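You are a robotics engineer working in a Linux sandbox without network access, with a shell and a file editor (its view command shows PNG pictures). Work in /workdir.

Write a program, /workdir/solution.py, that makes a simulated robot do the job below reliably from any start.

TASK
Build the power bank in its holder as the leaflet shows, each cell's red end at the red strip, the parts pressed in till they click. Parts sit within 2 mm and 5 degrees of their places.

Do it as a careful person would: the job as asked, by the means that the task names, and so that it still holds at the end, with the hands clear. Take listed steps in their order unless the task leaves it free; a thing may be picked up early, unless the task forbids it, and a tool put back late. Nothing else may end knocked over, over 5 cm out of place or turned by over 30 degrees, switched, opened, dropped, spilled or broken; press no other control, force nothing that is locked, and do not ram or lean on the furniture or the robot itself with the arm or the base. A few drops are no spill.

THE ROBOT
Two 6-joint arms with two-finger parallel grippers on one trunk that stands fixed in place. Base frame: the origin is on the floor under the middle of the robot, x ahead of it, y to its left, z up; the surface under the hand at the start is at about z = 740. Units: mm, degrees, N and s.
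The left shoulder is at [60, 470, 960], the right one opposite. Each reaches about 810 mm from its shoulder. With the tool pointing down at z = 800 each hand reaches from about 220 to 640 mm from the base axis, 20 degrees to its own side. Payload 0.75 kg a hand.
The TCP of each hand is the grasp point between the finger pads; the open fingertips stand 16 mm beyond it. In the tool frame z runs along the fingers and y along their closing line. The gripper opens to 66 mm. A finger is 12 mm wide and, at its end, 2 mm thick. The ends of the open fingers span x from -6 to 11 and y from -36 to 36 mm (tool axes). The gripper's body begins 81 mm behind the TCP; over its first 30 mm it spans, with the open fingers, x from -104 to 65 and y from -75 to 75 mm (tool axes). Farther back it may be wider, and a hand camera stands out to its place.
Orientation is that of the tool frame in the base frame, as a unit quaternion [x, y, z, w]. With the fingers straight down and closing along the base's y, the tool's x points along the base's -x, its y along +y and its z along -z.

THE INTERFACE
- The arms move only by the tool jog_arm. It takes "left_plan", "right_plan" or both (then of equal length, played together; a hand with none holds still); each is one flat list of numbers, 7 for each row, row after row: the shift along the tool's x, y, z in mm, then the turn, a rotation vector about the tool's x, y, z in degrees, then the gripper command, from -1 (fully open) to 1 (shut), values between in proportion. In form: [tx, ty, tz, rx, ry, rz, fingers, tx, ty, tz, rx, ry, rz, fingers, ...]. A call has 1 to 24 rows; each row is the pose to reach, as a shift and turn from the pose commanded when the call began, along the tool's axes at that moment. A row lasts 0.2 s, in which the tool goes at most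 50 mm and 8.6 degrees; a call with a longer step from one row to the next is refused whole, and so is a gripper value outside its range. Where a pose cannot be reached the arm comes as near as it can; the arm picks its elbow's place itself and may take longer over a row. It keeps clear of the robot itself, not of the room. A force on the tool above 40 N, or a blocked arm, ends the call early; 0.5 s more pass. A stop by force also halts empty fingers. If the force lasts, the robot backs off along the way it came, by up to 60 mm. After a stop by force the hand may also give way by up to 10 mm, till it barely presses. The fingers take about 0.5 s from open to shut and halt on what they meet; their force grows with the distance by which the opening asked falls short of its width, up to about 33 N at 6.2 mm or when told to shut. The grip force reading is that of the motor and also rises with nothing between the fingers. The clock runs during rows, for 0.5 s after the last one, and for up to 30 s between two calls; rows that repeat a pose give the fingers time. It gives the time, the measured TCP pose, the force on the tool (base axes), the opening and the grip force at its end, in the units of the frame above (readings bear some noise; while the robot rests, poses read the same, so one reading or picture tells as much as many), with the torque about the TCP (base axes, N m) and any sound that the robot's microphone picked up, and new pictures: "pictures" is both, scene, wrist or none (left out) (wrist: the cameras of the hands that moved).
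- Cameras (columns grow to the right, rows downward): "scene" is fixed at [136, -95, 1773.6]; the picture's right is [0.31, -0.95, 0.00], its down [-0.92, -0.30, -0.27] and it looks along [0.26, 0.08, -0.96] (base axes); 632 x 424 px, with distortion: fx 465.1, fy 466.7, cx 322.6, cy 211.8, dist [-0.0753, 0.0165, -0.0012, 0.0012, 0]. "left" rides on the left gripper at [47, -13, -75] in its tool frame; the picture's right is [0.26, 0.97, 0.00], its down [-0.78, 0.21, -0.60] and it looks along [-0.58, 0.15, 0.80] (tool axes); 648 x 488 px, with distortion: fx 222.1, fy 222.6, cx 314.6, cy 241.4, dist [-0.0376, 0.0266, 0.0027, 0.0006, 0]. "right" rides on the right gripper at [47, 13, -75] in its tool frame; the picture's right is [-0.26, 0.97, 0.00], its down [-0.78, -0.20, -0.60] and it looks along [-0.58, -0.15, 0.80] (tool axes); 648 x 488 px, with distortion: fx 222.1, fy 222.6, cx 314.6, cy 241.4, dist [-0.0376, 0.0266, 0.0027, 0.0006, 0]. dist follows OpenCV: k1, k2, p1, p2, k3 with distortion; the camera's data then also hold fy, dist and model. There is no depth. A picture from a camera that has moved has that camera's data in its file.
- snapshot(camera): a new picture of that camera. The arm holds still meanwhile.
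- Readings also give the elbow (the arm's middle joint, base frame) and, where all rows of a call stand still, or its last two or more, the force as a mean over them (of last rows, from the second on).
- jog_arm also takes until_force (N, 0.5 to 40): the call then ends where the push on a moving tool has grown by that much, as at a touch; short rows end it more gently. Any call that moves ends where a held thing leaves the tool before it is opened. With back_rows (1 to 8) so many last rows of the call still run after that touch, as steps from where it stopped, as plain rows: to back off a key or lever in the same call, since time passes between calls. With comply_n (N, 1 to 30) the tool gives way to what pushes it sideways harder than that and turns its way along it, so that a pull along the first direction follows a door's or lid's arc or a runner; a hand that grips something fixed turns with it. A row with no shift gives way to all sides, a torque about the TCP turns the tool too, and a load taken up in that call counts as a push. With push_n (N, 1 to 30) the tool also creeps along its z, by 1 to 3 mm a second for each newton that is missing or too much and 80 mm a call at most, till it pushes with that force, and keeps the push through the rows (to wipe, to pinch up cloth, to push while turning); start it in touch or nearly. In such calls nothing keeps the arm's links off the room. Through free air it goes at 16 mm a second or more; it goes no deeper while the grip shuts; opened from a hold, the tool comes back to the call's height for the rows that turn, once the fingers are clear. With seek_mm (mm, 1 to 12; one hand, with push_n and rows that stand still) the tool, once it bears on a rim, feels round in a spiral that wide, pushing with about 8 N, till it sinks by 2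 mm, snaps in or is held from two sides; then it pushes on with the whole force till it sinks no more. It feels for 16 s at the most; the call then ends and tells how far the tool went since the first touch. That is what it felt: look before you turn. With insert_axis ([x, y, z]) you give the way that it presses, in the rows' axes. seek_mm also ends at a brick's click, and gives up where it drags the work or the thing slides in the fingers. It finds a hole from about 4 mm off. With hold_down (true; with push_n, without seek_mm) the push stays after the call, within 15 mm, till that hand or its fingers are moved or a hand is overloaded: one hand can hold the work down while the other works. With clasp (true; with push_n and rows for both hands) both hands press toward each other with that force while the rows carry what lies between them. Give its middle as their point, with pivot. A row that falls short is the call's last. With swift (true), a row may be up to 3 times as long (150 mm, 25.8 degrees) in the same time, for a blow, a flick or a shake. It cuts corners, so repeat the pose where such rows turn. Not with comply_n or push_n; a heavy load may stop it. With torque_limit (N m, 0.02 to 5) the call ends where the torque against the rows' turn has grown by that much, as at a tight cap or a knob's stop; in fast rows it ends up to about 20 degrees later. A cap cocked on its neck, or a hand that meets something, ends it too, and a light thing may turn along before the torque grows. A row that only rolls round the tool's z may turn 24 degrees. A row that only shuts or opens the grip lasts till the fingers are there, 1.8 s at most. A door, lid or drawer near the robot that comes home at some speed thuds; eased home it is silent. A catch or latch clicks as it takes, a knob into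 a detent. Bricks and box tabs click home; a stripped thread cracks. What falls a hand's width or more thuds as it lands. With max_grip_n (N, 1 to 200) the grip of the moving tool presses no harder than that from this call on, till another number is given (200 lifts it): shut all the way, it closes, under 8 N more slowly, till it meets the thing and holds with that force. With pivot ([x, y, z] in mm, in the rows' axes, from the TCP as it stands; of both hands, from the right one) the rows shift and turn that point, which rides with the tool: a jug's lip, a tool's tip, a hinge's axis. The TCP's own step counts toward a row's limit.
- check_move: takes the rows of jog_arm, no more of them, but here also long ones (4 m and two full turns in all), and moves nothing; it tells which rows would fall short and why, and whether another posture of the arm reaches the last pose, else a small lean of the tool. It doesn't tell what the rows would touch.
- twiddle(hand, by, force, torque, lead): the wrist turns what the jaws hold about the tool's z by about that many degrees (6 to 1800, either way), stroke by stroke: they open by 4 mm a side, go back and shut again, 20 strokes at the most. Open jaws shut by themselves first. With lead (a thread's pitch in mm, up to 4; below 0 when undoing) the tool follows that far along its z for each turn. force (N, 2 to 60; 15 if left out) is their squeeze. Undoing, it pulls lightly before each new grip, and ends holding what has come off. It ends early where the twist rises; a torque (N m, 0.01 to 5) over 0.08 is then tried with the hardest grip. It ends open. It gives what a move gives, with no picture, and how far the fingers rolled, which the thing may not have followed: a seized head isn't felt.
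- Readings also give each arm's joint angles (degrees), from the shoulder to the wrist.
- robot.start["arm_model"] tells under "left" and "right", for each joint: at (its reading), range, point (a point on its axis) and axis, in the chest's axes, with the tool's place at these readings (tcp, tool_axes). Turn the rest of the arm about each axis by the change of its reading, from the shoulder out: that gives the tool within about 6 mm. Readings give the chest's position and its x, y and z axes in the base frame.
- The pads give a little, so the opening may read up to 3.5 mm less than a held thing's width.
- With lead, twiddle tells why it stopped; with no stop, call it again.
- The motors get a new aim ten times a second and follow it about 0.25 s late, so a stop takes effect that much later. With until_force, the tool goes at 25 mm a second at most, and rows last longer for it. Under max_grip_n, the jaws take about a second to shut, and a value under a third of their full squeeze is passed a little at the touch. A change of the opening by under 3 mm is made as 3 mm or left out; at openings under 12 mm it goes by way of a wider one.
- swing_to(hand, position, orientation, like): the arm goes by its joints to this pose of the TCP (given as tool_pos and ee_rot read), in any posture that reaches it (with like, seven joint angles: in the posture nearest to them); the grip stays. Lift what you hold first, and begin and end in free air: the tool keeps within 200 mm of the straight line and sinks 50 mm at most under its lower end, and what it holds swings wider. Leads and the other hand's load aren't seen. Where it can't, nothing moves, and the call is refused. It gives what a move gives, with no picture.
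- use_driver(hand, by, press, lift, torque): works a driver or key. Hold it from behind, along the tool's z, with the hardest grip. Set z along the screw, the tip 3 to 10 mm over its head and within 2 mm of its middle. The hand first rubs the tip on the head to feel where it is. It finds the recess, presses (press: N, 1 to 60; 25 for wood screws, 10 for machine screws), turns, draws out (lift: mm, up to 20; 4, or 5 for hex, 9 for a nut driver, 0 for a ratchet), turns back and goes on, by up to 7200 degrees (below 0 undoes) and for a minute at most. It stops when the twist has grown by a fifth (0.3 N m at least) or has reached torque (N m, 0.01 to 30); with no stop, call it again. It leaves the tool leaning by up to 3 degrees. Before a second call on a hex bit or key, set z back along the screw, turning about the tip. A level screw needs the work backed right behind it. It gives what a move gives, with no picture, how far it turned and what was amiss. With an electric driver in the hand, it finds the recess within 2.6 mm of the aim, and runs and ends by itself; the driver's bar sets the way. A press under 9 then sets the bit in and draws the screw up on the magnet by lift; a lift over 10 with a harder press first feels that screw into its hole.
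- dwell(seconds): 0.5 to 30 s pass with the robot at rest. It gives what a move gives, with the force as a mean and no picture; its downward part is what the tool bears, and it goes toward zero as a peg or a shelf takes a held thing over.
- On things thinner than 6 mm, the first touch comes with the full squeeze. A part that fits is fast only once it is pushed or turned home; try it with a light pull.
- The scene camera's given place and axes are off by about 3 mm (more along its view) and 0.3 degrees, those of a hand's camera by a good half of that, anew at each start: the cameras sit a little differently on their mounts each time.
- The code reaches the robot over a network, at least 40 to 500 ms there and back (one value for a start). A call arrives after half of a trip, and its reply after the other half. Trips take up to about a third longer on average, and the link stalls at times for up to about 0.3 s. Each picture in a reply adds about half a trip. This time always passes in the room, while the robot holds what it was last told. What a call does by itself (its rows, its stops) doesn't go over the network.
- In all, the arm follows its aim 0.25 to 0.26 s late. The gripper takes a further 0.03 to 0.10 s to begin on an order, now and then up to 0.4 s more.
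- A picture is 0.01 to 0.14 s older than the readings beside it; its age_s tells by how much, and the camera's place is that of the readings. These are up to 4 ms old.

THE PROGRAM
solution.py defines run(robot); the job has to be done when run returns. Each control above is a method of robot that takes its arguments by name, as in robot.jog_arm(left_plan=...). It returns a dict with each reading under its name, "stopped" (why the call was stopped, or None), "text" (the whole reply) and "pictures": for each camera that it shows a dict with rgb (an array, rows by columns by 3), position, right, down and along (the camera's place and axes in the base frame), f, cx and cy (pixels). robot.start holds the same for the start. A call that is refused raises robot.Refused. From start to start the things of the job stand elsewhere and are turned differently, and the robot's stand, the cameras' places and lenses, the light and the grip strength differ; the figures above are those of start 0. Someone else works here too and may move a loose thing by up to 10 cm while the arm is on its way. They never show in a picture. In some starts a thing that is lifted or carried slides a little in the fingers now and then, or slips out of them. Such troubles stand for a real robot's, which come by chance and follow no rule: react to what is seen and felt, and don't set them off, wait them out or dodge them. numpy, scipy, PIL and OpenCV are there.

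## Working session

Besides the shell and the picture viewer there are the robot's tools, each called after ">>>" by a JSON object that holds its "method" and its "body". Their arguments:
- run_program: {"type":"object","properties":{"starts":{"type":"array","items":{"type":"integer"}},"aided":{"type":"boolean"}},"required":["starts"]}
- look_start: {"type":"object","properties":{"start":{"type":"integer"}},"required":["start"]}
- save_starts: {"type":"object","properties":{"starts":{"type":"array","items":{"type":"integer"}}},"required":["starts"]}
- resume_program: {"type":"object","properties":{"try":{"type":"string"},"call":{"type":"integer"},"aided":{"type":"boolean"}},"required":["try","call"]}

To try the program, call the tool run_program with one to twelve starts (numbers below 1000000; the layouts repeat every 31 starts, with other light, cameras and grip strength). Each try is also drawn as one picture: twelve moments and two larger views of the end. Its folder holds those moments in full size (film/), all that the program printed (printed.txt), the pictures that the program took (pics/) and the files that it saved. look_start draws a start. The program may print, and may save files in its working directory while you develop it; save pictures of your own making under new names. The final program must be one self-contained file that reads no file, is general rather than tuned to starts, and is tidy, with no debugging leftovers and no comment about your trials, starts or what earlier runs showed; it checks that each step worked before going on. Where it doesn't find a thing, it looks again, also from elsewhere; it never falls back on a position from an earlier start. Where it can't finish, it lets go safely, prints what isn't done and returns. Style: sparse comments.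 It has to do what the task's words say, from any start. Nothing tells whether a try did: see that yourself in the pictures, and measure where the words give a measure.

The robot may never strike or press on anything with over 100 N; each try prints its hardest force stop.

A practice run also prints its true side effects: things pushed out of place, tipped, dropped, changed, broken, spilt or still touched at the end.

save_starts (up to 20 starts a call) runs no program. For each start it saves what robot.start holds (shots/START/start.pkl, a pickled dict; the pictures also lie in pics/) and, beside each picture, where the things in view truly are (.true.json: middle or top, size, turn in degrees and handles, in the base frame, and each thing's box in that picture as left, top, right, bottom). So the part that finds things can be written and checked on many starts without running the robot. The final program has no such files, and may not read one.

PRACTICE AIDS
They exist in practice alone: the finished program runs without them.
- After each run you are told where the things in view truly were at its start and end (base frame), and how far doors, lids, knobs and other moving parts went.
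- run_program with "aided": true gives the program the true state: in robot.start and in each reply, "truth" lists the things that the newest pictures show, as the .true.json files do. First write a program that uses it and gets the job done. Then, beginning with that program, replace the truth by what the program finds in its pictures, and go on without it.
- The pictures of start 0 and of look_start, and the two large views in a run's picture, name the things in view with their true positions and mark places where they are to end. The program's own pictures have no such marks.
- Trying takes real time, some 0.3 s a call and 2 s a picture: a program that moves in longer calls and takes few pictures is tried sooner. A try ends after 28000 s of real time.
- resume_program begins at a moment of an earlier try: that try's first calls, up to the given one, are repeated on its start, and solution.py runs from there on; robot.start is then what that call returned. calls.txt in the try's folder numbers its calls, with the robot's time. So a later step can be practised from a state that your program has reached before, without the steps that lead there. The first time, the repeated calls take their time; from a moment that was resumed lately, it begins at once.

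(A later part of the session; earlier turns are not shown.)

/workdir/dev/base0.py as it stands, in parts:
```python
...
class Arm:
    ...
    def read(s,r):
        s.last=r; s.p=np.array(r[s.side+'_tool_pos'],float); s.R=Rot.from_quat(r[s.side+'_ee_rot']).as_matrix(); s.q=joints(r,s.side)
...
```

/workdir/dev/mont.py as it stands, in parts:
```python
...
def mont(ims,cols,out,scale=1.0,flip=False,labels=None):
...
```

```bash
cd /workdir; cat src/a_geom.py src/c_vision.py
```

```text
"""Builds the power bank in its holder with two soft arms, guided by the hand cameras."""
import itertools

import cv2
import numpy as np
from scipy.spatial import ConvexHull
from scipy.spatial.transform import Rotation

TABLE = 740.0
X, Y, Z = np.eye(3)


# ---------------------------------------------------------------- poses

def turn(vector):
    """Rotation matrix of a rotation vector in degrees."""
    return cv2.Rodrigues(np.radians(np.asarray(vector, float)))[0]


def turn_of(matrix):
    return Rotation.from_matrix(matrix[:3, :3]).as_rotvec(degrees=True)


def pose(position=(0, 0, 0), rotation=np.eye(3)):
    T = np.eye(4)
    T[:3, :3], T[:3, 3] = rotation, position
    return T


def flat(x, y, z, yaw):
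    return pose((x, y, z), turn(Z * yaw))


def inv(T):
    return pose(-T[:3, :3].T @ T[:3, 3], T[:3, :3].T)


def apply(T, points):
    return np.asarray(points, float) @ T[:3, :3].T + T[:3, 3]


def turned(T, vector, about):
    R = turn(vector)
    return pose(about - R @ about, R) @ T


def shifted(T, shift):
    return pose(shift) @ T


def screw(twist):
    """Rigid motion of a twist (shift at the origin, turn in radians)."""
    v, w = twist[:3], twist[3:]
    a = np.linalg.norm(w) + 1e-9
    wv = np.cross(w, v)
    shift = v + wv * 2 * (np.sin(a / 2) / a) ** 2 + np.cross(w, wv) * ((a - np.sin(a)) / a ** 3 if a > 1e-3 else 1 / 6)
    return pose(shift, cv2.Rodrigues(w)[0])


def norm(v):
    return np.linalg.norm(v, axis=-1)


def unit(v):
    return v / (norm(v)[..., None] + 1e-12)


def heading(v):
    return np.degrees(np.arctan2(v[1], v[0]))


def wrap(angle):
    return (angle + 180) % 360 - 180


def angle_between(a, b):
    return np.degrees(np.arccos(np.clip(unit(a) @ unit(b), -1, 1)))


def gap(A, B):
    """Distance and angle between two poses."""
    return norm(A[:3, 3] - B[:3, 3]), norm(turn_of(inv(A) @ B))


def blend(A, B, u):
    return pose(A[:3, 3] + u * (B[:3, 3] - A[:3, 3]), A[:3, :3] @ turn(u * turn_of(inv(A) @ B)))


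# ---------------------------------------------------------------- shapes

class Solid:
    """A convex piece of a thing. Quiet pieces hide what is behind them but give no edges."""

    def __init__(self, points, colour, quiet=False):
        self.points, self.colour = np.asarray(points, float), np.array(colour, float)
        hull = ConvexHull(self.points)
        same = np.abs(hull.equations[:, None] - hull.equations).max(2) < 1e-5
        first, face = np.unique(same.argmax(1), return_inverse=True)
        self.normals, self.offsets = hull.equations[first, :3], hull.equations[first, 3]
        self.edges = [] if quiet else [
            (*np.delete(hull.simplices[i], k), face[i], face[j])
            for i, row in enumerate(hull.neighbors) for k, j in enumerate(row) if i < j and face[i] != face[j]]


def prism(outline, z0, z1, colour, frame=np.eye(4), quiet=False):
    return Solid(apply(frame, [(x, y, z) for z in (z0, z1) for x, y in outline]), colour, quiet)


def box(x0, x1, y0, y1, z0, z1, colour, quiet=False):
    return prism([(x0, y0), (x1, y0), (x1, y1), (x0, y1)], z0, z1, colour, quiet=quiet)


def circle(x, y, radius, n=20):
    a = np.arange(n) * 2 * np.pi / n
    return np.c_[x + radius * np.cos(a), y + radius * np.sin(a)]


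def rounded(half_x, half_y, radius):
    a = np.radians((np.arange(4)[:, None] * 90 + np.linspace(0, 90, 5)).ravel())
    sx, sy = np.repeat([1, -1, -1, 1], 5), np.repeat([1, 1, -1, -1], 5)
    return np.c_[sx * (half_x - radius) + radius * np.cos(a), sy * (half_y - radius) + radius * np.sin(a)]


def rim(x, y, half_x, half_y, wall, z0, z1, colour):
    """Four walls round an opening."""
    a, b = half_x + wall, half_y + wall
    return [box(x + s * half_x, x + s * a, y - b, y + b, z0, z1, colour) for s in (-1, 1)] + \
           [box(x - half_x, x + half_x, y + s * half_y, y + s * b, z0, z1, colour) for s in (-1, 1)]


class Shape:
    def __init__(self, solids):
        self.solids = solids
        self.points = np.vstack([s.points for s in solids])
        self.first = np.cumsum([0] + [len(s.points) for s in solids])[:-1]
        self.low, self.high = self.points.min(0), self.points.max(0)
        self.middle = (self.low + self.high) / 2
        rows = []
        for k, s in enumerate(solids):
            for a, b, f, g in s.edges:
                n = int(norm(s.points[a] - s.points[b]) / 8) + 1
                rows += [(k, self.first[k] + a, self.first[k] + b, i / n, (i + 1) / n, *s.normals[f], *s.normals[g])
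                         for i in range(n)]
        rows = np.array(rows).reshape(-1, 11)
        self.owner, self.ends = rows[:, 0].astype(int), rows[:, 1:3].astype(int)
        self.span, self.n1, self.n2 = rows[:, 3:5], rows[:, 5:8], rows[:, 8:]
        a, b = self.points[self.ends[:, 0]], self.points[self.ends[:, 1]]
        self.a, self.b = a + (b - a) * self.span[:, :1], a + (b - a) * self.span[:, 1:]
        self.sharp = (self.n1 * self.n2).sum(1) < 0.85


class Body:
    """A shape at a pose. Only fitted bodies give edges to a fit."""

    def __init__(self, shape, T, fitted=True):
        self.shape, self.T, self.fitted = shape, T, fitted
        self.support = self.seen = 0

    @property
    def middle(self):
        return apply(self.T, self.shape.middle)


# ---------------------------------------------------------------- fitting shapes to pictures

CHROMA = np.array([[.58, .58, .58], [1.4, -1.4, 0], [.8, .8, -1.6]], np.float32)


class View:
    def __init__(self, picture, T=None):
        self.rgb = np.ascontiguousarray(picture['rgb'])
        u, _, v = np.linalg.svd(np.c_[picture['right'], picture['down'], picture['along']])
        self.read = pose(picture['position'], u @ v)
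        self.T = self.read if T is None else T
        self.f = np.array([picture['f'], picture.get('fy', picture['f'])])
        self.centre = np.array([picture['cx'], picture['cy']])
        self.dist = np.array(picture.get('dist', np.zeros(5)), float)
        self.size = np.array(self.rgb.shape[1::-1])
        self.colours = cv2.transform(cv2.GaussianBlur(self.rgb.astype(np.float32), (0, 0), 0.6), CHROMA)

    def pixels(self, n):
        x, y = n[..., 0], n[..., 1]
        r = np.minimum(x * x + y * y, 9)
        k1, k2, p1, p2, k3 = self.dist
        g = 1 + r * (k1 + r * (k2 + r * k3))
        bent = np.stack([x * g + 2 * p1 * x * y + p2 * (r + 2 * x * x), y * g + p1 * (r + 2 * y * y) + 2 * p2 * x * y], -1)
        return bent * self.f + self.centre

    def project(self, points):
        c = apply(inv(self.T), points)
        return self.pixels(c[..., :2] / np.maximum(c[..., 2:], 1e-3))

    def inside(self, pixels, margin=3):
        return ((pixels > margin) & (pixels < self.size - 1 - margin)).all(-1)

    def on_level(self, pixels, z):
        K = np.array([[self.f[0], 0, self.centre[0]], [0, self.f[1], self.centre[1]], [0, 0, 1]])
        n = cv2.undistortPoints(np.asarray(pixels, float).reshape(-1, 1, 2), K, self.dist)[:, 0]
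        d = np.c_[n, np.ones(len(n))] @ self.T[:3, :3].T
        return self.T[:3, 3] + d * ((z - self.T[2, 3]) / np.minimum(d[:, 2], -1e-6))[:, None]

    def cast(self, bodies, n):
        """Depth, body, solid and expected colour along rays given in normalised picture coordinates."""
        depth, hit = np.full(len(n), 1e5), np.full((len(n), 2), -1)
        colour = np.tile(np.array(MAT, float), (len(n), 1))
        x, y = n.T.copy()
        for b, body in enumerate(bodies):
            shape, M = body.shape, inv(body.T) @ self.T
            c = apply(inv(M), shape.points)
            p = c[:, :2] / np.maximum(c[:, 2:], 1e-3)
            low, high = np.minimum.reduceat(p, shape.first), np.maximum.reduceat(p, shape.first)
            near = np.flatnonzero(((n >= low.min(0)) & (n <= high.max(0))).all(1))
            if not len(near) or c[:, 2].max() < 1:
                continue
            rays, xs, ys = np.c_[n[near], np.ones(len(near))] @ M[:3, :3].T, x[near], y[near]
            for k, solid in enumerate(shape.solids):
                i = np.flatnonzero((xs >= low[k, 0]) & (xs <= high[k, 0]) & (ys >= low[k, 1]) & (ys <= high[k, 1]))
                if not len(i):
                    continue
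                slope = rays[i] @ solid.normals.T + 1e-12
                t = -(solid.normals @ M[:3, 3] + solid.offsets) / slope
                entry = np.where(slope < 0, t, -1e9)
                face, t0 = entry.argmax(1), entry.max(1)
                ok = (t0 > 0) & (t0 < np.where(slope > 0, t, 1e9).min(1)) & (t0 < depth[near[i]])
                i = near[i[ok]]
                depth[i], hit[i] = t0[ok], (b, k)
                colour[i] = solid.colour * (0.68 + 0.32 * np.clip(solid.normals[face[ok]] @ body.T[2, :3], -0.5, 1))[:, None]
        return depth, hit, colour

    def edge_points(self, bodies, limit):
        """Visible points on the edges of the fitted bodies."""
        found = []
        for b, body in enumerate(bodies):
            if not body.fitted:
                continue
            s, M = body.shape, inv(self.T) @ body.T
            eye = inv(M)[:3, 3] - s.a
            f1, f2 = (eye * s.n1).sum(1) > 0, (eye * s.n2).sum(1) > 0
            A, B = apply(M, s.a), apply(M, s.b)
            e = np.flatnonzero(((f1 != f2) | (f1 & s.sharp)) & (A[:, 2] > 12) & (B[:, 2] > 12))
            pa, pb = A[e, :2] / A[e, 2:], B[e, :2] / B[e, 2:]
            keep = self.inside(self.pixels((pa + pb) / 2), -10)
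            e, along = e[keep], (pb - pa)[keep]
            total = np.r_[0, np.cumsum(norm(along) * self.f[0])]
            step = max(1.5, total[-1] / limit)
            at = np.arange(step / 2, total[-1], step)
            i = np.searchsorted(total, at) - 1
            u, e = (at - total[i]) / (total[i + 1] - total[i]), e[i]
            found.append(np.c_[A[e] + (B[e] - A[e]) * u[:, None], unit(along[i])[:, ::-1] * (-1, 1),
                               np.full(len(e), b), s.owner[e], e, u, np.full(len(e), step)])
        found = np.vstack(found)
        c, normal, own = found[:, :3], found[:, 3:5], found[:, 5:7]
        n = c[:, :2] / c[:, 2:]
        rays = n + np.array([-0.3, 0.3, -2.5, 2.5])[:, None, None] * normal / self.f[0]
        depth, hit, colour = (a.reshape(4, len(n), a.size // max(1, 4 * len(n))) for a in self.cast(bodies, rays.reshape(-1, 2)))
        front = depth[..., 0] < c[:, 2] - 2.5
        step = (colour[1] - colour[0]) @ CHROMA.T if len(n) else np.zeros((0, 3))
        keep = self.inside(self.pixels(n))
        if len(n):
            keep &= (hit[:2] == own).all(2).any(0) & ~(front & (hit[..., 0] != own[:, 0])).any(0) & (norm(step) > 14)
        return dict(c=c[keep], n=n[keep], normal=normal[keep], step=step[keep], body=own[keep, 0].astype(int),
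                    edge=found[keep, 7].astype(int), u=found[keep, 8], length=found[keep, 9])

    def crossings(self, e, reach):
        """For each edge point, the likeliest places of its colour step along the normal, and their quality."""
        pitch = 0.5 if reach < 10 else 1.0
        k = np.arange(-reach - 2 * pitch, reach + 2.5 * pitch, pitch)
        tangent = e['normal'][:, None, ::-1] * (-1, 1)
        profile = 0
        for side in (-0.8, 0.8):
            at = self.pixels(e['n'][:, None] + (k[:, None] * e['normal'][:, None] + side * tangent) / self.f[0])
            profile = profile + cv2.remap(self.colours, at.astype(np.float32), None, cv2.INTER_CUBIC,
                                          borderMode=cv2.BORDER_REPLICATE) / 2
        slope = (profile[:, 2:] - profile[:, :-2]) / (2 * pitch)
        g = (slope * unit(e['step'])[:, None]).sum(2)
        left, mid, right = g[:, :-2], g[:, 1:-1], g[:, 2:]
        cosine = mid / (norm(slope[:, 1:-1]) + 1)
        strength = np.maximum(mid, 0) / (0.06 * norm(e['step'])[:, None] + 1.5)
        quality = np.where((mid >= left) & (mid > right), np.maximum(cosine, 0) ** 4 * strength ** 2 / (1 + strength ** 2), 0)
        place = k[2:-2] + pitch * 0.5 * (left - right) / np.minimum(left - 2 * mid + right, -1e-6)
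        best = np.argsort(-quality, axis=1)[:, :2 if reach < 5 else 4]
        return np.clip(np.take_along_axis(place, best, 1), -99, 99), np.take_along_axis(quality, best, 1)


def freedom(movers, about, shifts, turns):
    """How far views or bodies may move together: one standard deviation along and round each vector."""
    shifts, turns = (np.eye(3) * v if np.ndim(v) < 2 else np.reshape(v, (-1, 3)) for v in (shifts, turns))
    rows = [np.r_[v, 0, 0, 0] for v in shifts if norm(v)]
    rows += [np.r_[np.cross(about, w), w] for w in np.radians(turns) if norm(w)]
    return movers, np.array(rows).T


def settle(J, place, quality, weight, theta, delta, widths):
    """Robust least squares for each row of delta, with the matches weighted anew at each width."""
    outer = (J[:, :, None] * J[:, None]).reshape(len(J), -1)
    for width in widths:
        w = quality * np.exp(-0.5 * ((place - (delta @ J.T)[..., None]) / width) ** 2)
        total = w.sum(2)
        gain = weight / (total + 0.15) / max(width, 0.8) ** 2
        H = ((gain * total) @ outer).reshape(len(delta), len(theta), -1) + np.eye(len(theta))
        delta = np.linalg.solve(H, ((gain * (w * place).sum(2)) @ J - theta)[..., None])[..., 0]
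    score = np.log1p(total / 0.15) @ weight - 0.5 * ((theta + delta) ** 2).sum(1)
    best = score.argmax()
    return delta[best], H[best], score[best]


class Fit:
    """Moves views and bodies within their freedoms till the bodies' edges lie on those in the pictures."""

    def __init__(self, scenes, freedoms, reaches=(16, 6, 3), limit=700):
        count = sum(basis.shape[1] for _, basis in freedoms)
        self.maps, column = {}, 0
        for movers, basis in freedoms:
            for mover in movers:
                self.maps.setdefault(mover, np.zeros((6, count)))[:, column:column + basis.shape[1]] = basis
            column += basis.shape[1]
        start = {mover: mover.T for mover in self.maps}
        self.theta, self.H, self.score = np.zeros(count), np.eye(count), 0
        for body in (b for _, bodies in scenes for b in bodies):
            body.support = body.seen = 0
        for reach in reaches:
            self.matches = [m for view, bodies in scenes if (m := self.match(view, bodies, reach, limit))]
            if not self.matches:
                return
            J, place, quality, weight = (np.concatenate([m[key] for m in self.matches])
                                         for key in ('J', 'place', 'quality', 'weight'))
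            if reach > 8:
                i = np.arange(0, len(J), len(J) // 350 + 1)
                data = J[i], place[i], quality[i], weight[i] * len(J) / len(i), self.theta
                delta, _, _ = settle(*data, self.guesses(*data, reach), np.linspace(reach / 5, 1.2, 7))
            else:
                delta, self.H, self.score = settle(J, place, quality, weight, self.theta, np.zeros((1, count)),
                                                   np.linspace(reach / 3, reach / 5, 5))
            self.theta = self.theta + delta
            for mover, M in self.maps.items():
                mover.T = screw(M @ self.theta) @ start[mover]
        for m in self.matches:
            m['miss'] = m['place'] - (m['J'] @ delta)[:, None]
            m['good'] = (m['quality'] * (np.abs(m['miss']) < 1.2)).max(1) > 0.25
            for b, body in enumerate(m['bodies']):
                body.seen += m['length'][m['body'] == b].sum()
                body.support += m['length'][(m['body'] == b) & m['good']].sum()

    def match(self, view, bodies, reach, limit):
        e = view.edge_points(bodies, limit)
        if not len(e['c']):
            return None
        e['place'], e['quality'] = view.crossings(e, reach)
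        pull = np.c_[e['normal'], -(e['normal'] * e['n']).sum(1)] * view.f[0] / e['c'][:, 2:] @ view.T[:3, :3].T
        rate = np.c_[pull, np.cross(apply(view.T, e['c']), pull)]
        still = np.zeros((6, len(self.theta)))
        e['J'] = np.zeros((len(rate), len(self.theta)))
        for b, body in enumerate(bodies):
            e['J'][e['body'] == b] = rate[e['body'] == b] @ (self.maps.get(body, still) - self.maps.get(view, still))
        e['weight'] = np.minimum(e['length'], 6) / 4 * np.minimum(norm(e['step']) / 70, 1)
        return dict(e, view=view, bodies=bodies, pull=pull)

    @staticmethod
    def guesses(J, place, quality, weight, theta, reach):
        draws = np.random.default_rng(0).normal(size=(2500, len(theta))) * np.linspace(0, 1.3, 2500)[:, None] ** 0.3
        k = np.arange(-reach - 6, reach + 7)
        table = (quality[:, None] * np.exp(-0.5 * ((place[:, None] - k[:, None]) / (reach / 6)) ** 2)).sum(2)
        bins = np.clip(np.rint(draws @ J.T).astype(int) - k[0], 0, len(k) - 1)
        score = np.log1p(table / 0.15)[np.arange(len(J)), bins] @ weight - 0.5 * ((theta + draws) ** 2).sum(1)
        return draws[np.r_[0, np.argsort(-score)[:24]]]

    def doubt(self, mover, point, other=None):
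        """Covariance of the shift at a point and of the turn in degrees, of one mover against another."""
        M = self.maps.get(mover, 0) - self.maps.get(other, 0)
        M = np.r_[M[:3] + np.cross(M[3:].T, point).T, np.degrees(M[3:])]
        return M @ np.linalg.solve(self.H, M.T)


def share(body):
    """The part of a body's visible edges that the last fit found."""
    return body.support / (body.seen + 10)
```

```bash
cd /workdir; cat dev/base0.py dev/pre.py dev/models_p.py dev/dbg.py dev/mont.py dev/orth.py; cat /tmp/f1.py
```

```text
import numpy as np, cv2, pickle, os, time
from scipy.spatial.transform import Rotation as Rot
DOWN=np.diag([-1.,1.,-1.])
def rz(a): a=np.radians(a);c,s=np.cos(a),np.sin(a); return np.array([[c,-s,0],[s,c,0],[0,0,1.]])
def ry(a): a=np.radians(a);c,s=np.cos(a),np.sin(a); return np.array([[c,0,s],[0,1.,0],[-s,0,c]])
def rx(a): a=np.radians(a);c,s=np.cos(a),np.sin(a); return np.array([[1.,0,0],[0,c,-s],[0,s,c]])
SH={'left':np.array([60.,470,959.9]),'right':np.array([60.,-470,959.9])}
L1,L2,L3,KINK=305.94,300.05,199.65,11.224
def fk(side,q):
    e=SH[side]+rz(q[0])@ry(q[1]+KINK)@[0,0,L1]
    F=rz(q[0])@ry(q[1]+q[2]); w=e+F@[0,0,L2]
    T=F@rz(q[3])@ry(q[4])@rz(q[5])
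    return w+T[:,2]*L3,T
def ik(side,p,R):
    w=np.array(p)-R[:,2]*L3-SH[side]; r=np.hypot(w[0],w[1]); d=np.linalg.norm(w)
    if d>602: return None
    a=np.degrees(np.arctan2(r,w[2])); h=np.degrees(np.arctan2(w[1],w[0]))
    a1=a-np.degrees(np.arccos((L1**2+d*d-L2**2)/(2*L1*d))); a2=a+np.degrees(np.arccos((L2**2+d*d-L1**2)/(2*L2*d)))
    M=(rz(h)@ry(a2)).T@R
    k=1 if M[0,2]>=0 else -1
    return np.array([h,a1-KINK,a2-a1+KINK,np.degrees(np.arctan2(k*M[1,2],k*M[0,2])),k*np.degrees(np.arccos(M[2,2])),np.degrees(np.arctan2(k*M[2,1],-k*M[2,0]))])
def joints(r,side):
    q=np.delete(np.array(r[side+'_joint angles'],float),2)
    return q*([-1,1,1,-1,1,-1] if side=='left' else 1)
def aim(side,p,tilt,roll=0):
    h=np.degrees(np.arctan2(p[1]-SH[side][1],p[0]-SH[side][0]))
    return rz(h)@ry(-tilt)@DOWN@rz(roll)
LOG=[]
class Arm:
    def __init__(s,robot,side):
        s.r=robot; s.side=side; s.read(robot.start); s.cp=s.p.copy(); s.cR=s.R.copy(); s.g=-1.
    def read(s,r):
        s.last=r; s.p=np.array(r[s.side+'_tool_pos'],float); s.R=Rot.from_quat(r[s.side+'_ee_rot']).as_matrix(); s.q=joints(r,s.side)
    def play(s,poses,hold=0,**kw):
        poses=list(poses)+[poses[-1]]*hold
        while poses:
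            now,poses=poses[:24],poses[24:]; rows=[]
            for p,R in now: rows+=[*(s.cR.T@(p-s.cp)),*Rot.from_matrix(s.cR.T@R).as_rotvec(degrees=True),s.g]
            k=dict(kw)
            if poses: k['pictures']='none'
            r=s.r.jog_arm(**{s.side+'_plan':[float(x) for x in rows]},**k)
            s.cp,s.cR=now[-1]; s.read(r)
            bad=r['stopped'] or any('out of reach' in k for k in r)
            if bad: print('STOP',r['stopped'],[r[k] for k in r if 'out of reach' in k]); s.cp,s.cR=s.p.copy(),s.R.copy()
            LOG.append(dict(r,side=s.side,cp=s.cp,cR=s.cR))
            if bad: break
        return r
    def line(s,p,R=None,step=40,astep=8):
        p=np.array(p,float); R=s.cR if R is None else R
        w=Rot.from_matrix(s.cR.T@R).as_rotvec(degrees=True)
        n=max(1,int(np.ceil(max(np.linalg.norm(p-s.cp)/step,np.linalg.norm(w)/astep))))
        return [(s.cp+(p-s.cp)*i/n,s.cR@Rot.from_rotvec(w*i/n,degrees=True).as_matrix()) for i in range(1,n+1)]
    def arc(s,p,R,lift=0):
        a=ik(s.side,s.cp,s.cR); b=ik(s.side,p,R); assert b is not None and abs(b[5])<174,(p,b)
        for n in range(1,99):
            P=[(s.cp,s.cR)]
            for i in range(1,n+1):
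                u=i/n; pp,RR=fk(s.side,a+(b-a)*u); pp[2]=max(pp[2],s.cp[2]+(p[2]-s.cp[2])*u+lift*np.sin(np.pi*u)**.5 if i<n else 0)
                P.append((pp,RR))
            if all(np.linalg.norm(x[0]-y[0])<45 and Rot.from_matrix(x[1].T@y[1]).magnitude()<np.radians(8.3) for x,y in zip(P,P[1:])): return P[1:]
for f in ('src/a_geom.py','dev/models_p.py','src/c_vision.py','dev/dbg.py'): exec(compile(open('/workdir/'+f).read(),f,'exec'))
MAT, TRAY_GREY, BLACK, AMBER = (75, 135, 135), (190, 188, 178), (72, 70, 70), (200, 140, 60)
FINGER=(42,42,40)
class P(dict):
    __getattr__=dict.__getitem__
HP=P(px=49,py=110,pr=6,pz=5,sx=43,sy=104,sr=3.3,ox=42.5,oy=96.5,oz=16,wx=39.5,wy=92.5,wz=22,wl=46,ex=39,ey=92,er=5,ez=26,ix=36,iy=89,lx=37.3,ly=90.3,lz=28,fz=18,
     cx=24,cy=75.7,cl=3.5,cw=.8,dl=3.5,dw=.8,dx=32,dt=1.2,dz=27,gy=-49.5,gi=1.6,go=3.4,gx=30.3,gz=28,by=-71,bx=33.4,bw=15.4,bt=1.5,bz=20,bl=15,e0=79)
def holder(p):
    s=[prism(rounded(p.px,p.py,p.pr),0,p.pz,(80,78,80)),box(-p.ox,p.ox,-p.oy,p.oy,p.pz,p.oz,AMBER)]
    for a in (-1,1):
        s+=[box(-p.wx,p.wx,a*p.wy,a*p.oy,p.oz,p.wz,AMBER),box(a*p.ix,a*p.lx,-p.iy+2,p.iy-2,p.ez,p.lz,BLACK),box(-p.ix+2,p.ix-2,a*p.iy,a*p.ly,p.ez,p.lz,BLACK)]
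        o=rounded(p.ex,p.ey,p.er)
        s+=[prism([q for q in o if a*q[0]>p.ix+.01]+[(a*p.ix,b*(p.ey-.4)) for b in (-1,1)],p.fz,p.ez,BLACK),
            prism([(b*p.ix,a*y) for b in (-1,1) for y in (p.iy,p.ey-.4)]+[(b*(p.ex-p.er),a*p.ey) for b in (-1,1)],p.fz,p.ez,BLACK)]
        s+=[box(-p.ix,p.ix,p.gy+a*p.gi,p.gy+a*p.go,p.fz,p.gz,BLACK),box(a*p.gx,a*p.ix,p.gy-p.gi,p.gy+p.gi,p.fz,p.gz,BLACK)]
        s+=[box(a*p.bx,a*(p.bx+p.bt),p.by-p.bw-p.bt,p.by+p.bw+p.bt,p.fz,p.bz,BLACK)]
        for b in (-1,1):
            s+=[prism(circle(a*p.sx,b*p.sy,p.sr),p.pz,p.pz+.1,(215,215,210)),box(a*p.wx,a*p.ox,b*p.wl,b*p.oy,p.oz,p.wz,AMBER)]
            s+=[box(a*p.bl,a*p.bx,p.by+b*p.bw,p.by+b*(p.bw+p.bt),p.fz,p.bz,BLACK)]
    s+=[prism(rounded(p.ex,p.ey,p.er),p.oz,p.fz,BLACK),box(-p.gx,p.gx,p.gy-p.gi,p.gy+p.gi,p.fz,p.fz+.1,(15,15,15))]
    for i in range(6):
        y=p.cy-22*i
        s+=[box(p.cx-p.cl,p.cx+p.cl,y-p.cw,y+p.cw,p.fz,p.fz+.05,(200,70,65)),box(p.cx-p.cw,p.cx+p.cw,y-p.cl,y+p.cl,p.fz,p.fz+.06,(200,70,65)),
            box(-p.cx-p.dw,-p.cx+p.dw,y-p.dl,y+p.dl,p.fz,p.fz+.05,(200,200,190)),box(-p.dx,p.dx,y+11-p.dt,y+11+p.dt,p.fz,p.dz,BLACK)]
    return Shape(s)
FP=P(x0=-2.3,x1=7.7,t0=2,b=-21.9,f=18.6,s=5.7,t1=17,t2=30)
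def finger(p,side):
    def sec(z,x0,x1,y0,y1): return [(x,side*y,z) for x in (x0,x1) for y in (y0,y1)]
    tip,mid,knee=sec(16,p.x0,p.x1,0,p.t0),sec(-38,p.b,p.f,p.s,p.s+p.t1),sec(-49,-27,27,6.8,6.8+p.t2)
    return Shape([Solid(tip+mid,FINGER),Solid(mid+knee+sec(-58,-27,27,7.6,7.6+p.t2),FINGER,True),Solid(sec(-58,-19,19,7.6,40)+sec(-85,-19,19,9,40),FINGER,True)])
import sys,pickle,time; sys.path.insert(0,'/workdir/dev')
from mont import mont
import numpy as np, cv2
np.set_printoptions(precision=2,suppress=True,linewidth=200)
def overlay(view,bodies,scale=2,crop=None,gam=.7,m=None):
    im=(255*(view.rgb/255.)**gam).astype(np.uint8)
    im=cv2.resize(im,None,fx=scale,fy=scale,interpolation=cv2.INTER_CUBIC)
    if m is None: m=view.edge_points(bodies,3000); good=np.ones(len(m['n']),bool)
    else: good=m['good']
    px=(view.pixels(m['n'])+.5)*scale-.5
    for p,g in zip(px,good): cv2.circle(im,tuple(int(round(v*16)) for v in p),8,(255,255,0) if g else (255,0,255),-1,cv2.LINE_8,4)
    if crop is not None:
        c,w,h=crop; c=view.project(c)*scale; x=int(np.clip(c[0]-w/2,0,im.shape[1]-w)); y=int(np.clip(c[1]-h/2,0,im.shape[0]-h)); im=im[y:y+h,x:x+w]
    return im
def paramfit(build,p,keys,fits,pick,prior=2.0):
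    """one Gauss-Newton step on shape parameters with the fits' freedoms eliminated; build(p)->list of shapes, pick(body)->index or None"""
    base=build(p); D=[]
    for k in keys:
        q=type(p)(p); q[k]+=1e-3; D.append([(a.points-b.points)/1e-3 for a,b in zip(build(q),base)])
    H=np.eye(len(keys))/prior**2; g=np.zeros(len(keys))
    for fit in fits:
        Js,Ks,r,w=[],[],[],[]
        for m in fit.matches:
            K=np.zeros((len(m['J']),len(keys)))
            for b,body in enumerate(m['bodies']):
                j=pick(body)
                if j is None: continue
                i=m['body']==b; s=body.shape; e=m['edge'][i]; u=(s.span[e,0]+(s.span[e,1]-s.span[e,0])*m['u'][i])[:,None]
                for k in range(len(keys)):
                    d=D[k][j][s.ends[e,0]]*(1-u)+D[k][j][s.ends[e,1]]*u
                    K[i,k]=((d@body.T[:3,:3].T)*m['pull'][i]).sum(1)
            ww=m['quality']*np.exp(-.5*(m['miss']/1.0)**2); t=ww.sum(1)
            Js.append(m['J']);Ks.append(K);r.append((ww*m['miss']).sum(1)/(t+1e-9));w.append(m['weight']*t/(t+.15))
        if not Js: continue
        J,K,r,w=map(np.concatenate,(Js,Ks,r,w))
        A=(J.T*w)@J+np.eye(J.shape[1]); B=(J.T*w)@K
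        H+=(K.T*w)@K-B.T@np.linalg.solve(A,B); g+=(K.T*w)@r-B.T@np.linalg.solve(A,(J.T*w)@r-fit.theta)
    d=np.linalg.solve(H,g)
    for k,v in zip(keys,d): p[k]=float(p[k]+v)
    return dict(zip(keys,np.sqrt(np.diag(np.linalg.inv(H)))))
def show(p,sd=None): print(','.join(f'{k}={v:.2f}'+(f'[{sd[k]:.1f}]' if sd and sd.get(k,0)>.1 else '') for k,v in p.items()))
import cv2,numpy as np,pickle,sys
def mont(ims,cols,out,scale=1.0,flip=False,labels=None):
    o=[]
    for i,im in enumerate(ims):
        im=np.ascontiguousarray(im[::-1,::-1] if flip else im)
        im=cv2.resize(im,None,fx=scale,fy=scale,interpolation=cv2.INTER_CUBIC if scale>1 else cv2.INTER_AREA)
        if labels is not None: cv2.putText(im,str(labels[i]),(4,18),0,.6,(255,255,0),2)
        o.append(im)
    h=max(i.shape[0] for i in o); w=max(i.shape[1] for i in o)
    o=[np.pad(i,((0,h-i.shape[0]),(0,w-i.shape[1]),(0,0))) for i in o]
    while len(o)%cols: o.append(o[0]*0)
    cv2.imwrite(out,np.vstack([np.hstack(o[i:i+cols]) for i in range(0,len(o),cols)])[...,::-1])
import sys; sys.path.insert(0,'/workdir/dev')
from mont import *; from cam0 import *
def grid(c,o,ex,ey,w,h,res,u0,v0,su=1,sv=1,gam=.55):
    im=c.ortho(o,ex,ey,w,h,res); im=(255*(im/255.)**gam).astype(np.uint8)
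    for k in range(-300,300):
        x=int(round(((k-u0)*su+w/2)*res-.5)); y=int(round(((k-v0)*sv+h/2)*res-.5)); l=12 if k%5==0 else 5
        if 0<=x<im.shape[1]:
            cv2.line(im,(x,0),(x,l),(255,255,0)); cv2.line(im,(x,im.shape[0]//2),(x,im.shape[0]//2+l//2),(255,255,0))
            if k%10==0: cv2.putText(im,str(k),(x-12,26),0,.45,(255,255,0))
        if 0<=y<im.shape[0]:
            cv2.line(im,(0,y),(l,y),(255,255,0)); cv2.line(im,(im.shape[1]//2,y),(im.shape[1]//2+l//2,y),(255,255,0))
            if k%10==0: cv2.putText(im,str(k),(14,y+4),0,.45,(255,255,0))
    return im
exec(open('/workdir/dev/pre.py').read())
log=pickle.load(open('runs/007_start4/log.pkl','rb')); log6=pickle.load(open('runs/006_start4/log.pkl','rb'))
MOUNT={'left':pose((47.08,-12.48,-75.46),turn((-31.173,-23.963,72.406))),'right':pose((46.97,12.46,-76.13),turn((-25.712,-33.354,100.766)))}
for it in range(5):
    sh=[finger(FP,s) for s in (-1,1)]; fits=[]
    for side,recs in (('right',[log[i] for i in (2,3,4,5,6,7)]+[log6[i] for i in (1,15,21,54)]),('left',[log6[i] for i in (58,60,65,68,81)])):
        sc=[]
        for r in recs:
            w=r[side+'_opening']; w=66 if w>65 else w
            sc.append((View(r['pictures'][side],MOUNT[side]),[Body(f,pose((0,s*w/2,0))) for f,s in zip(sh,(-1,1))]))
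        t=time.time(); f=Fit(sc,[freedom([v for v,_ in sc],MOUNT[side][:3,3],2.5,.25)],(16,6,3,3)); fits.append(f)
        print(side,sc[0][0].T[:3,3],turn_of(sc[0][0].T@inv(MOUNT[side])),[round(share(b),2) for v,bs in sc for b in bs][:10],time.time()-t)
    sd=paramfit(lambda p:[finger(p,s) for s in (-1,1)],FP,['x0','t0','b','f','s','t1'],fits,lambda b:sh.index(b.shape)); show(FP,sd)
mont([overlay(m['view'],m['bodies'],1.5,m=m) for m in (fits[0].matches[0],fits[0].matches[4])],2,'v/a.png')
```

```bash
cd /workdir; cat /tmp/ba.py | head -60; cat dev/cam0.py; cat > /tmp/m.py <<'E'
exec(open('/workdir/dev/pre.py').read())
log=pickle.load(open('runs/006_start4/log.pkl','rb'))
ims=[log[i]['pictures']['right']['rgb'] for i in (33,37,41,54)]
mont([(255*(i/255.)**.75).astype(np.uint8) for i in ims],2,'v/a.png',1.3,True)
E
python /tmp/m.py
```

```text
import sys; sys.path.insert(0,'/workdir/dev')
from mont import *; from cam0 import *
from scipy.optimize import least_squares
from scipy.spatial.transform import Rotation as Rot
np.set_printoptions(precision=2,suppress=True,linewidth=200)
log=pickle.load(open('runs/006_start4/log.pkl','rb'))
g=lambda i:Cam(list(log[i]['pictures'].values())[0])
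O=np.array([485,65,0.])
I=[32,33,34,35,36,38,39,40,41,42,43,45,73,74,75,76,78,79,80,72]
obs=[]
for i in I:
    c=g(i)
    for z,kind in ((758,'x'),(758,'d'),(744,'s')):
        im=c.ortho([485,65,z],[0,-1,0],[-1,0,0],260,140,4).astype(np.float32)
        if kind=='x': f=im[...,0]-im[...,1:].max(2)-2*np.abs(im[...,1]-im[...,2]); m=f>25
        else:
            f=im.min(2); f=f-cv2.medianBlur(f.astype(np.uint8),61); m=f>35
            if kind=='s': m=cv2.morphologyEx(m.astype(np.uint8),cv2.MORPH_CLOSE,np.ones((9,9)))>0
        n,lab,st,ce=cv2.connectedComponentsWithStats(m.astype(np.uint8))
        for k in range(1,n):
            w,h=st[k,2:4]/4; P=np.array([485-(ce[k,1]-279.5)/4,65-(ce[k,0]-519.5)/4,z]); q=P-O
            if kind=='x' and 6.3<w<9 and 6.3<h<9 and abs(q[0]-24)<9: lm=('x',int(round((76-q[1]-(6 if i<60 else -1))/22)))
            elif kind=='d' and 6.3<w<9 and 1<h<3.5 and abs(q[0]+24)<9: lm=('d',int(round((76-q[1]-(6 if i<60 else -1))/22)))
            elif kind=='s' and 5<w<9 and 5<h<9 and abs(w-h)<1 and abs(abs(q[0])-42)<10 and abs(abs(q[1])-106)<14: lm=('s',np.sign(q[0]),np.sign(q[1]))
            else: continue
            obs.append((I.index(i),lm,c.proj(P)))
print([(I[j],sum(o[0]==j for o in obs)) for j in range(len(I))])
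C=[g(i) for i in I]
def L(lm,x):
    if lm[0]=='s': return O+[lm[1]*x[0],lm[2]*x[1],x[2]]
    return O+[x[3] if lm[0]=='x' else -x[3],x[4]-22*lm[1],758]
def cams(x):
    out=[]
    for j,i in enumerate(I):
        c=Cam.__new__(Cam); c.__dict__.update(C[j].__dict__); d=x[5+6*j:11+6*j]; c.p=c.p+d[:3]; c.R=Rot.from_rotvec(d[3:],degrees=True).as_matrix()@c.R; out.append(c)
    return out
def f(x):
    cs=cams(x)
    return np.r_[np.concatenate([cs[j].proj(L(lm,x))-uv for j,lm,uv in obs]),x[5:]*np.tile([.02]*3+[.05]*3,len(I))]
s=least_squares(f,np.r_[42,106,744,24,76,np.zeros(6*len(I))],loss='soft_l1',f_scale=.3)
print(s.x[:5],np.median(np.abs(s.fun[:2*len(obs)])),np.sort(np.abs(s.fun[:2*len(obs)]))[-6:])
for j,i in enumerate(I): print(i,s.x[5+6*j:11+6*j])
pickle.dump({i:(c.p,c.R) for i,c in zip(I,cams(s.x))},open('/tmp/cams6.pkl','wb'))
import numpy as np, cv2
class Cam:
    def __init__(s,pic):
        s.rgb=pic['rgb']; s.p=np.array(pic['position'],float); R=np.c_[pic['right'],pic['down'],pic['along']]
        u,_,v=np.linalg.svd(R); s.R=u@v
        s.K=np.array([[pic['f'],0,pic['cx']],[0,pic.get('fy',pic['f']),pic['cy']],[0,0,1]]); s.d=np.array(pic['dist'],float)
    def proj(s,P):
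        X=(np.asarray(P,float)-s.p)@s.R; x=X[...,0]/X[...,2]; y=X[...,1]/X[...,2]; r=x*x+y*y; k1,k2,p1,p2,k3=s.d
        g=1+r*(k1+r*(k2+r*k3))
        return np.stack([(x*g+2*p1*x*y+p2*(r+2*x*x))*s.K[0,0]+s.K[0,2],(y*g+p1*(r+2*y*y)+2*p2*x*y)*s.K[1,1]+s.K[1,2]],-1)
    def ray(s,uv):
        n=cv2.undistortPoints(np.asarray(uv,float).reshape(-1,1,2),s.K,s.d)[:,0]
        return np.c_[n,np.ones(len(n))]@s.R.T
    def hit(s,uv,z):
        d=s.ray(uv); return s.p+d*((z-s.p[2])/d[:,2])[:,None]
    def ortho(s,o,ex,ey,w,h,res):
        u,v=np.meshgrid((np.arange(w*res)-(w*res-1)/2)/res,(np.arange(h*res)-(h*res-1)/2)/res)
        P=np.array(o,float)+u[...,None]*np.array(ex)+v[...,None]*np.array(ey)
        m=s.proj(P).astype(np.float32); m[((P-s.p)@s.R)[...,2]<5]=-9
        return cv2.remap(s.rgb,m,None,cv2.INTER_CUBIC)Traceback (most recent call last):
  File "/tmp/m.py", line 3, in <module>
    ims=[log[i]['pictures']['right']['rgb'] for i in (33,37,41,54)]
         ~~~~~~~~~~~~~~~~~~^^^^^^^^^
KeyError: 'right'
```

View /workdir/v/a.png

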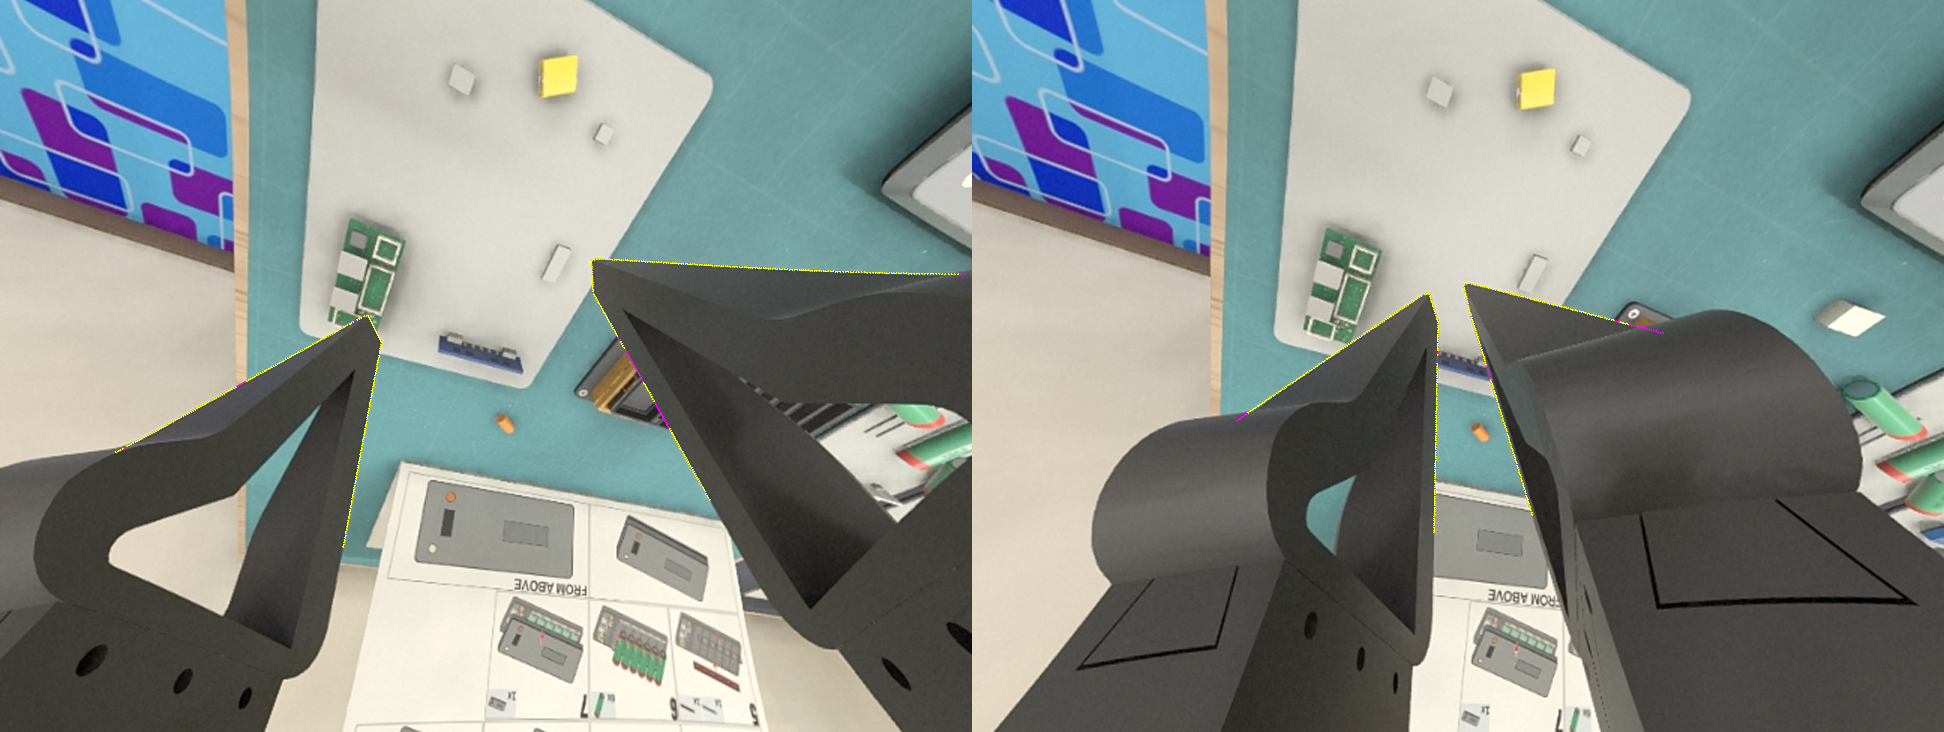

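```bash
cd /workdir; cat > /tmp/m.py <<'E'
exec(open('/workdir/dev/pre.py').read())
log=pickle.load(open('runs/006_start4/log.pkl','rb'))
print([(i,list(r['pictures'])) for i,r in enumerate(log) if not r['pictures']])
ims=[list(log[i]['pictures'].values())[0]['rgb'] for i in (33,36,41,54)]
mont([(255*(i/255.)**.75).astype(np.uint8) for i in ims],2,'v/a.png',1.3,True)
E
python /tmp/m.py
```

```text
[(5, []), (12, []), (18, []), (24, []), (30, []), (37, []), (44, []), (49, []), (52, []), (57, []), (62, []), (69, []), (77, []), (84, [])]
```

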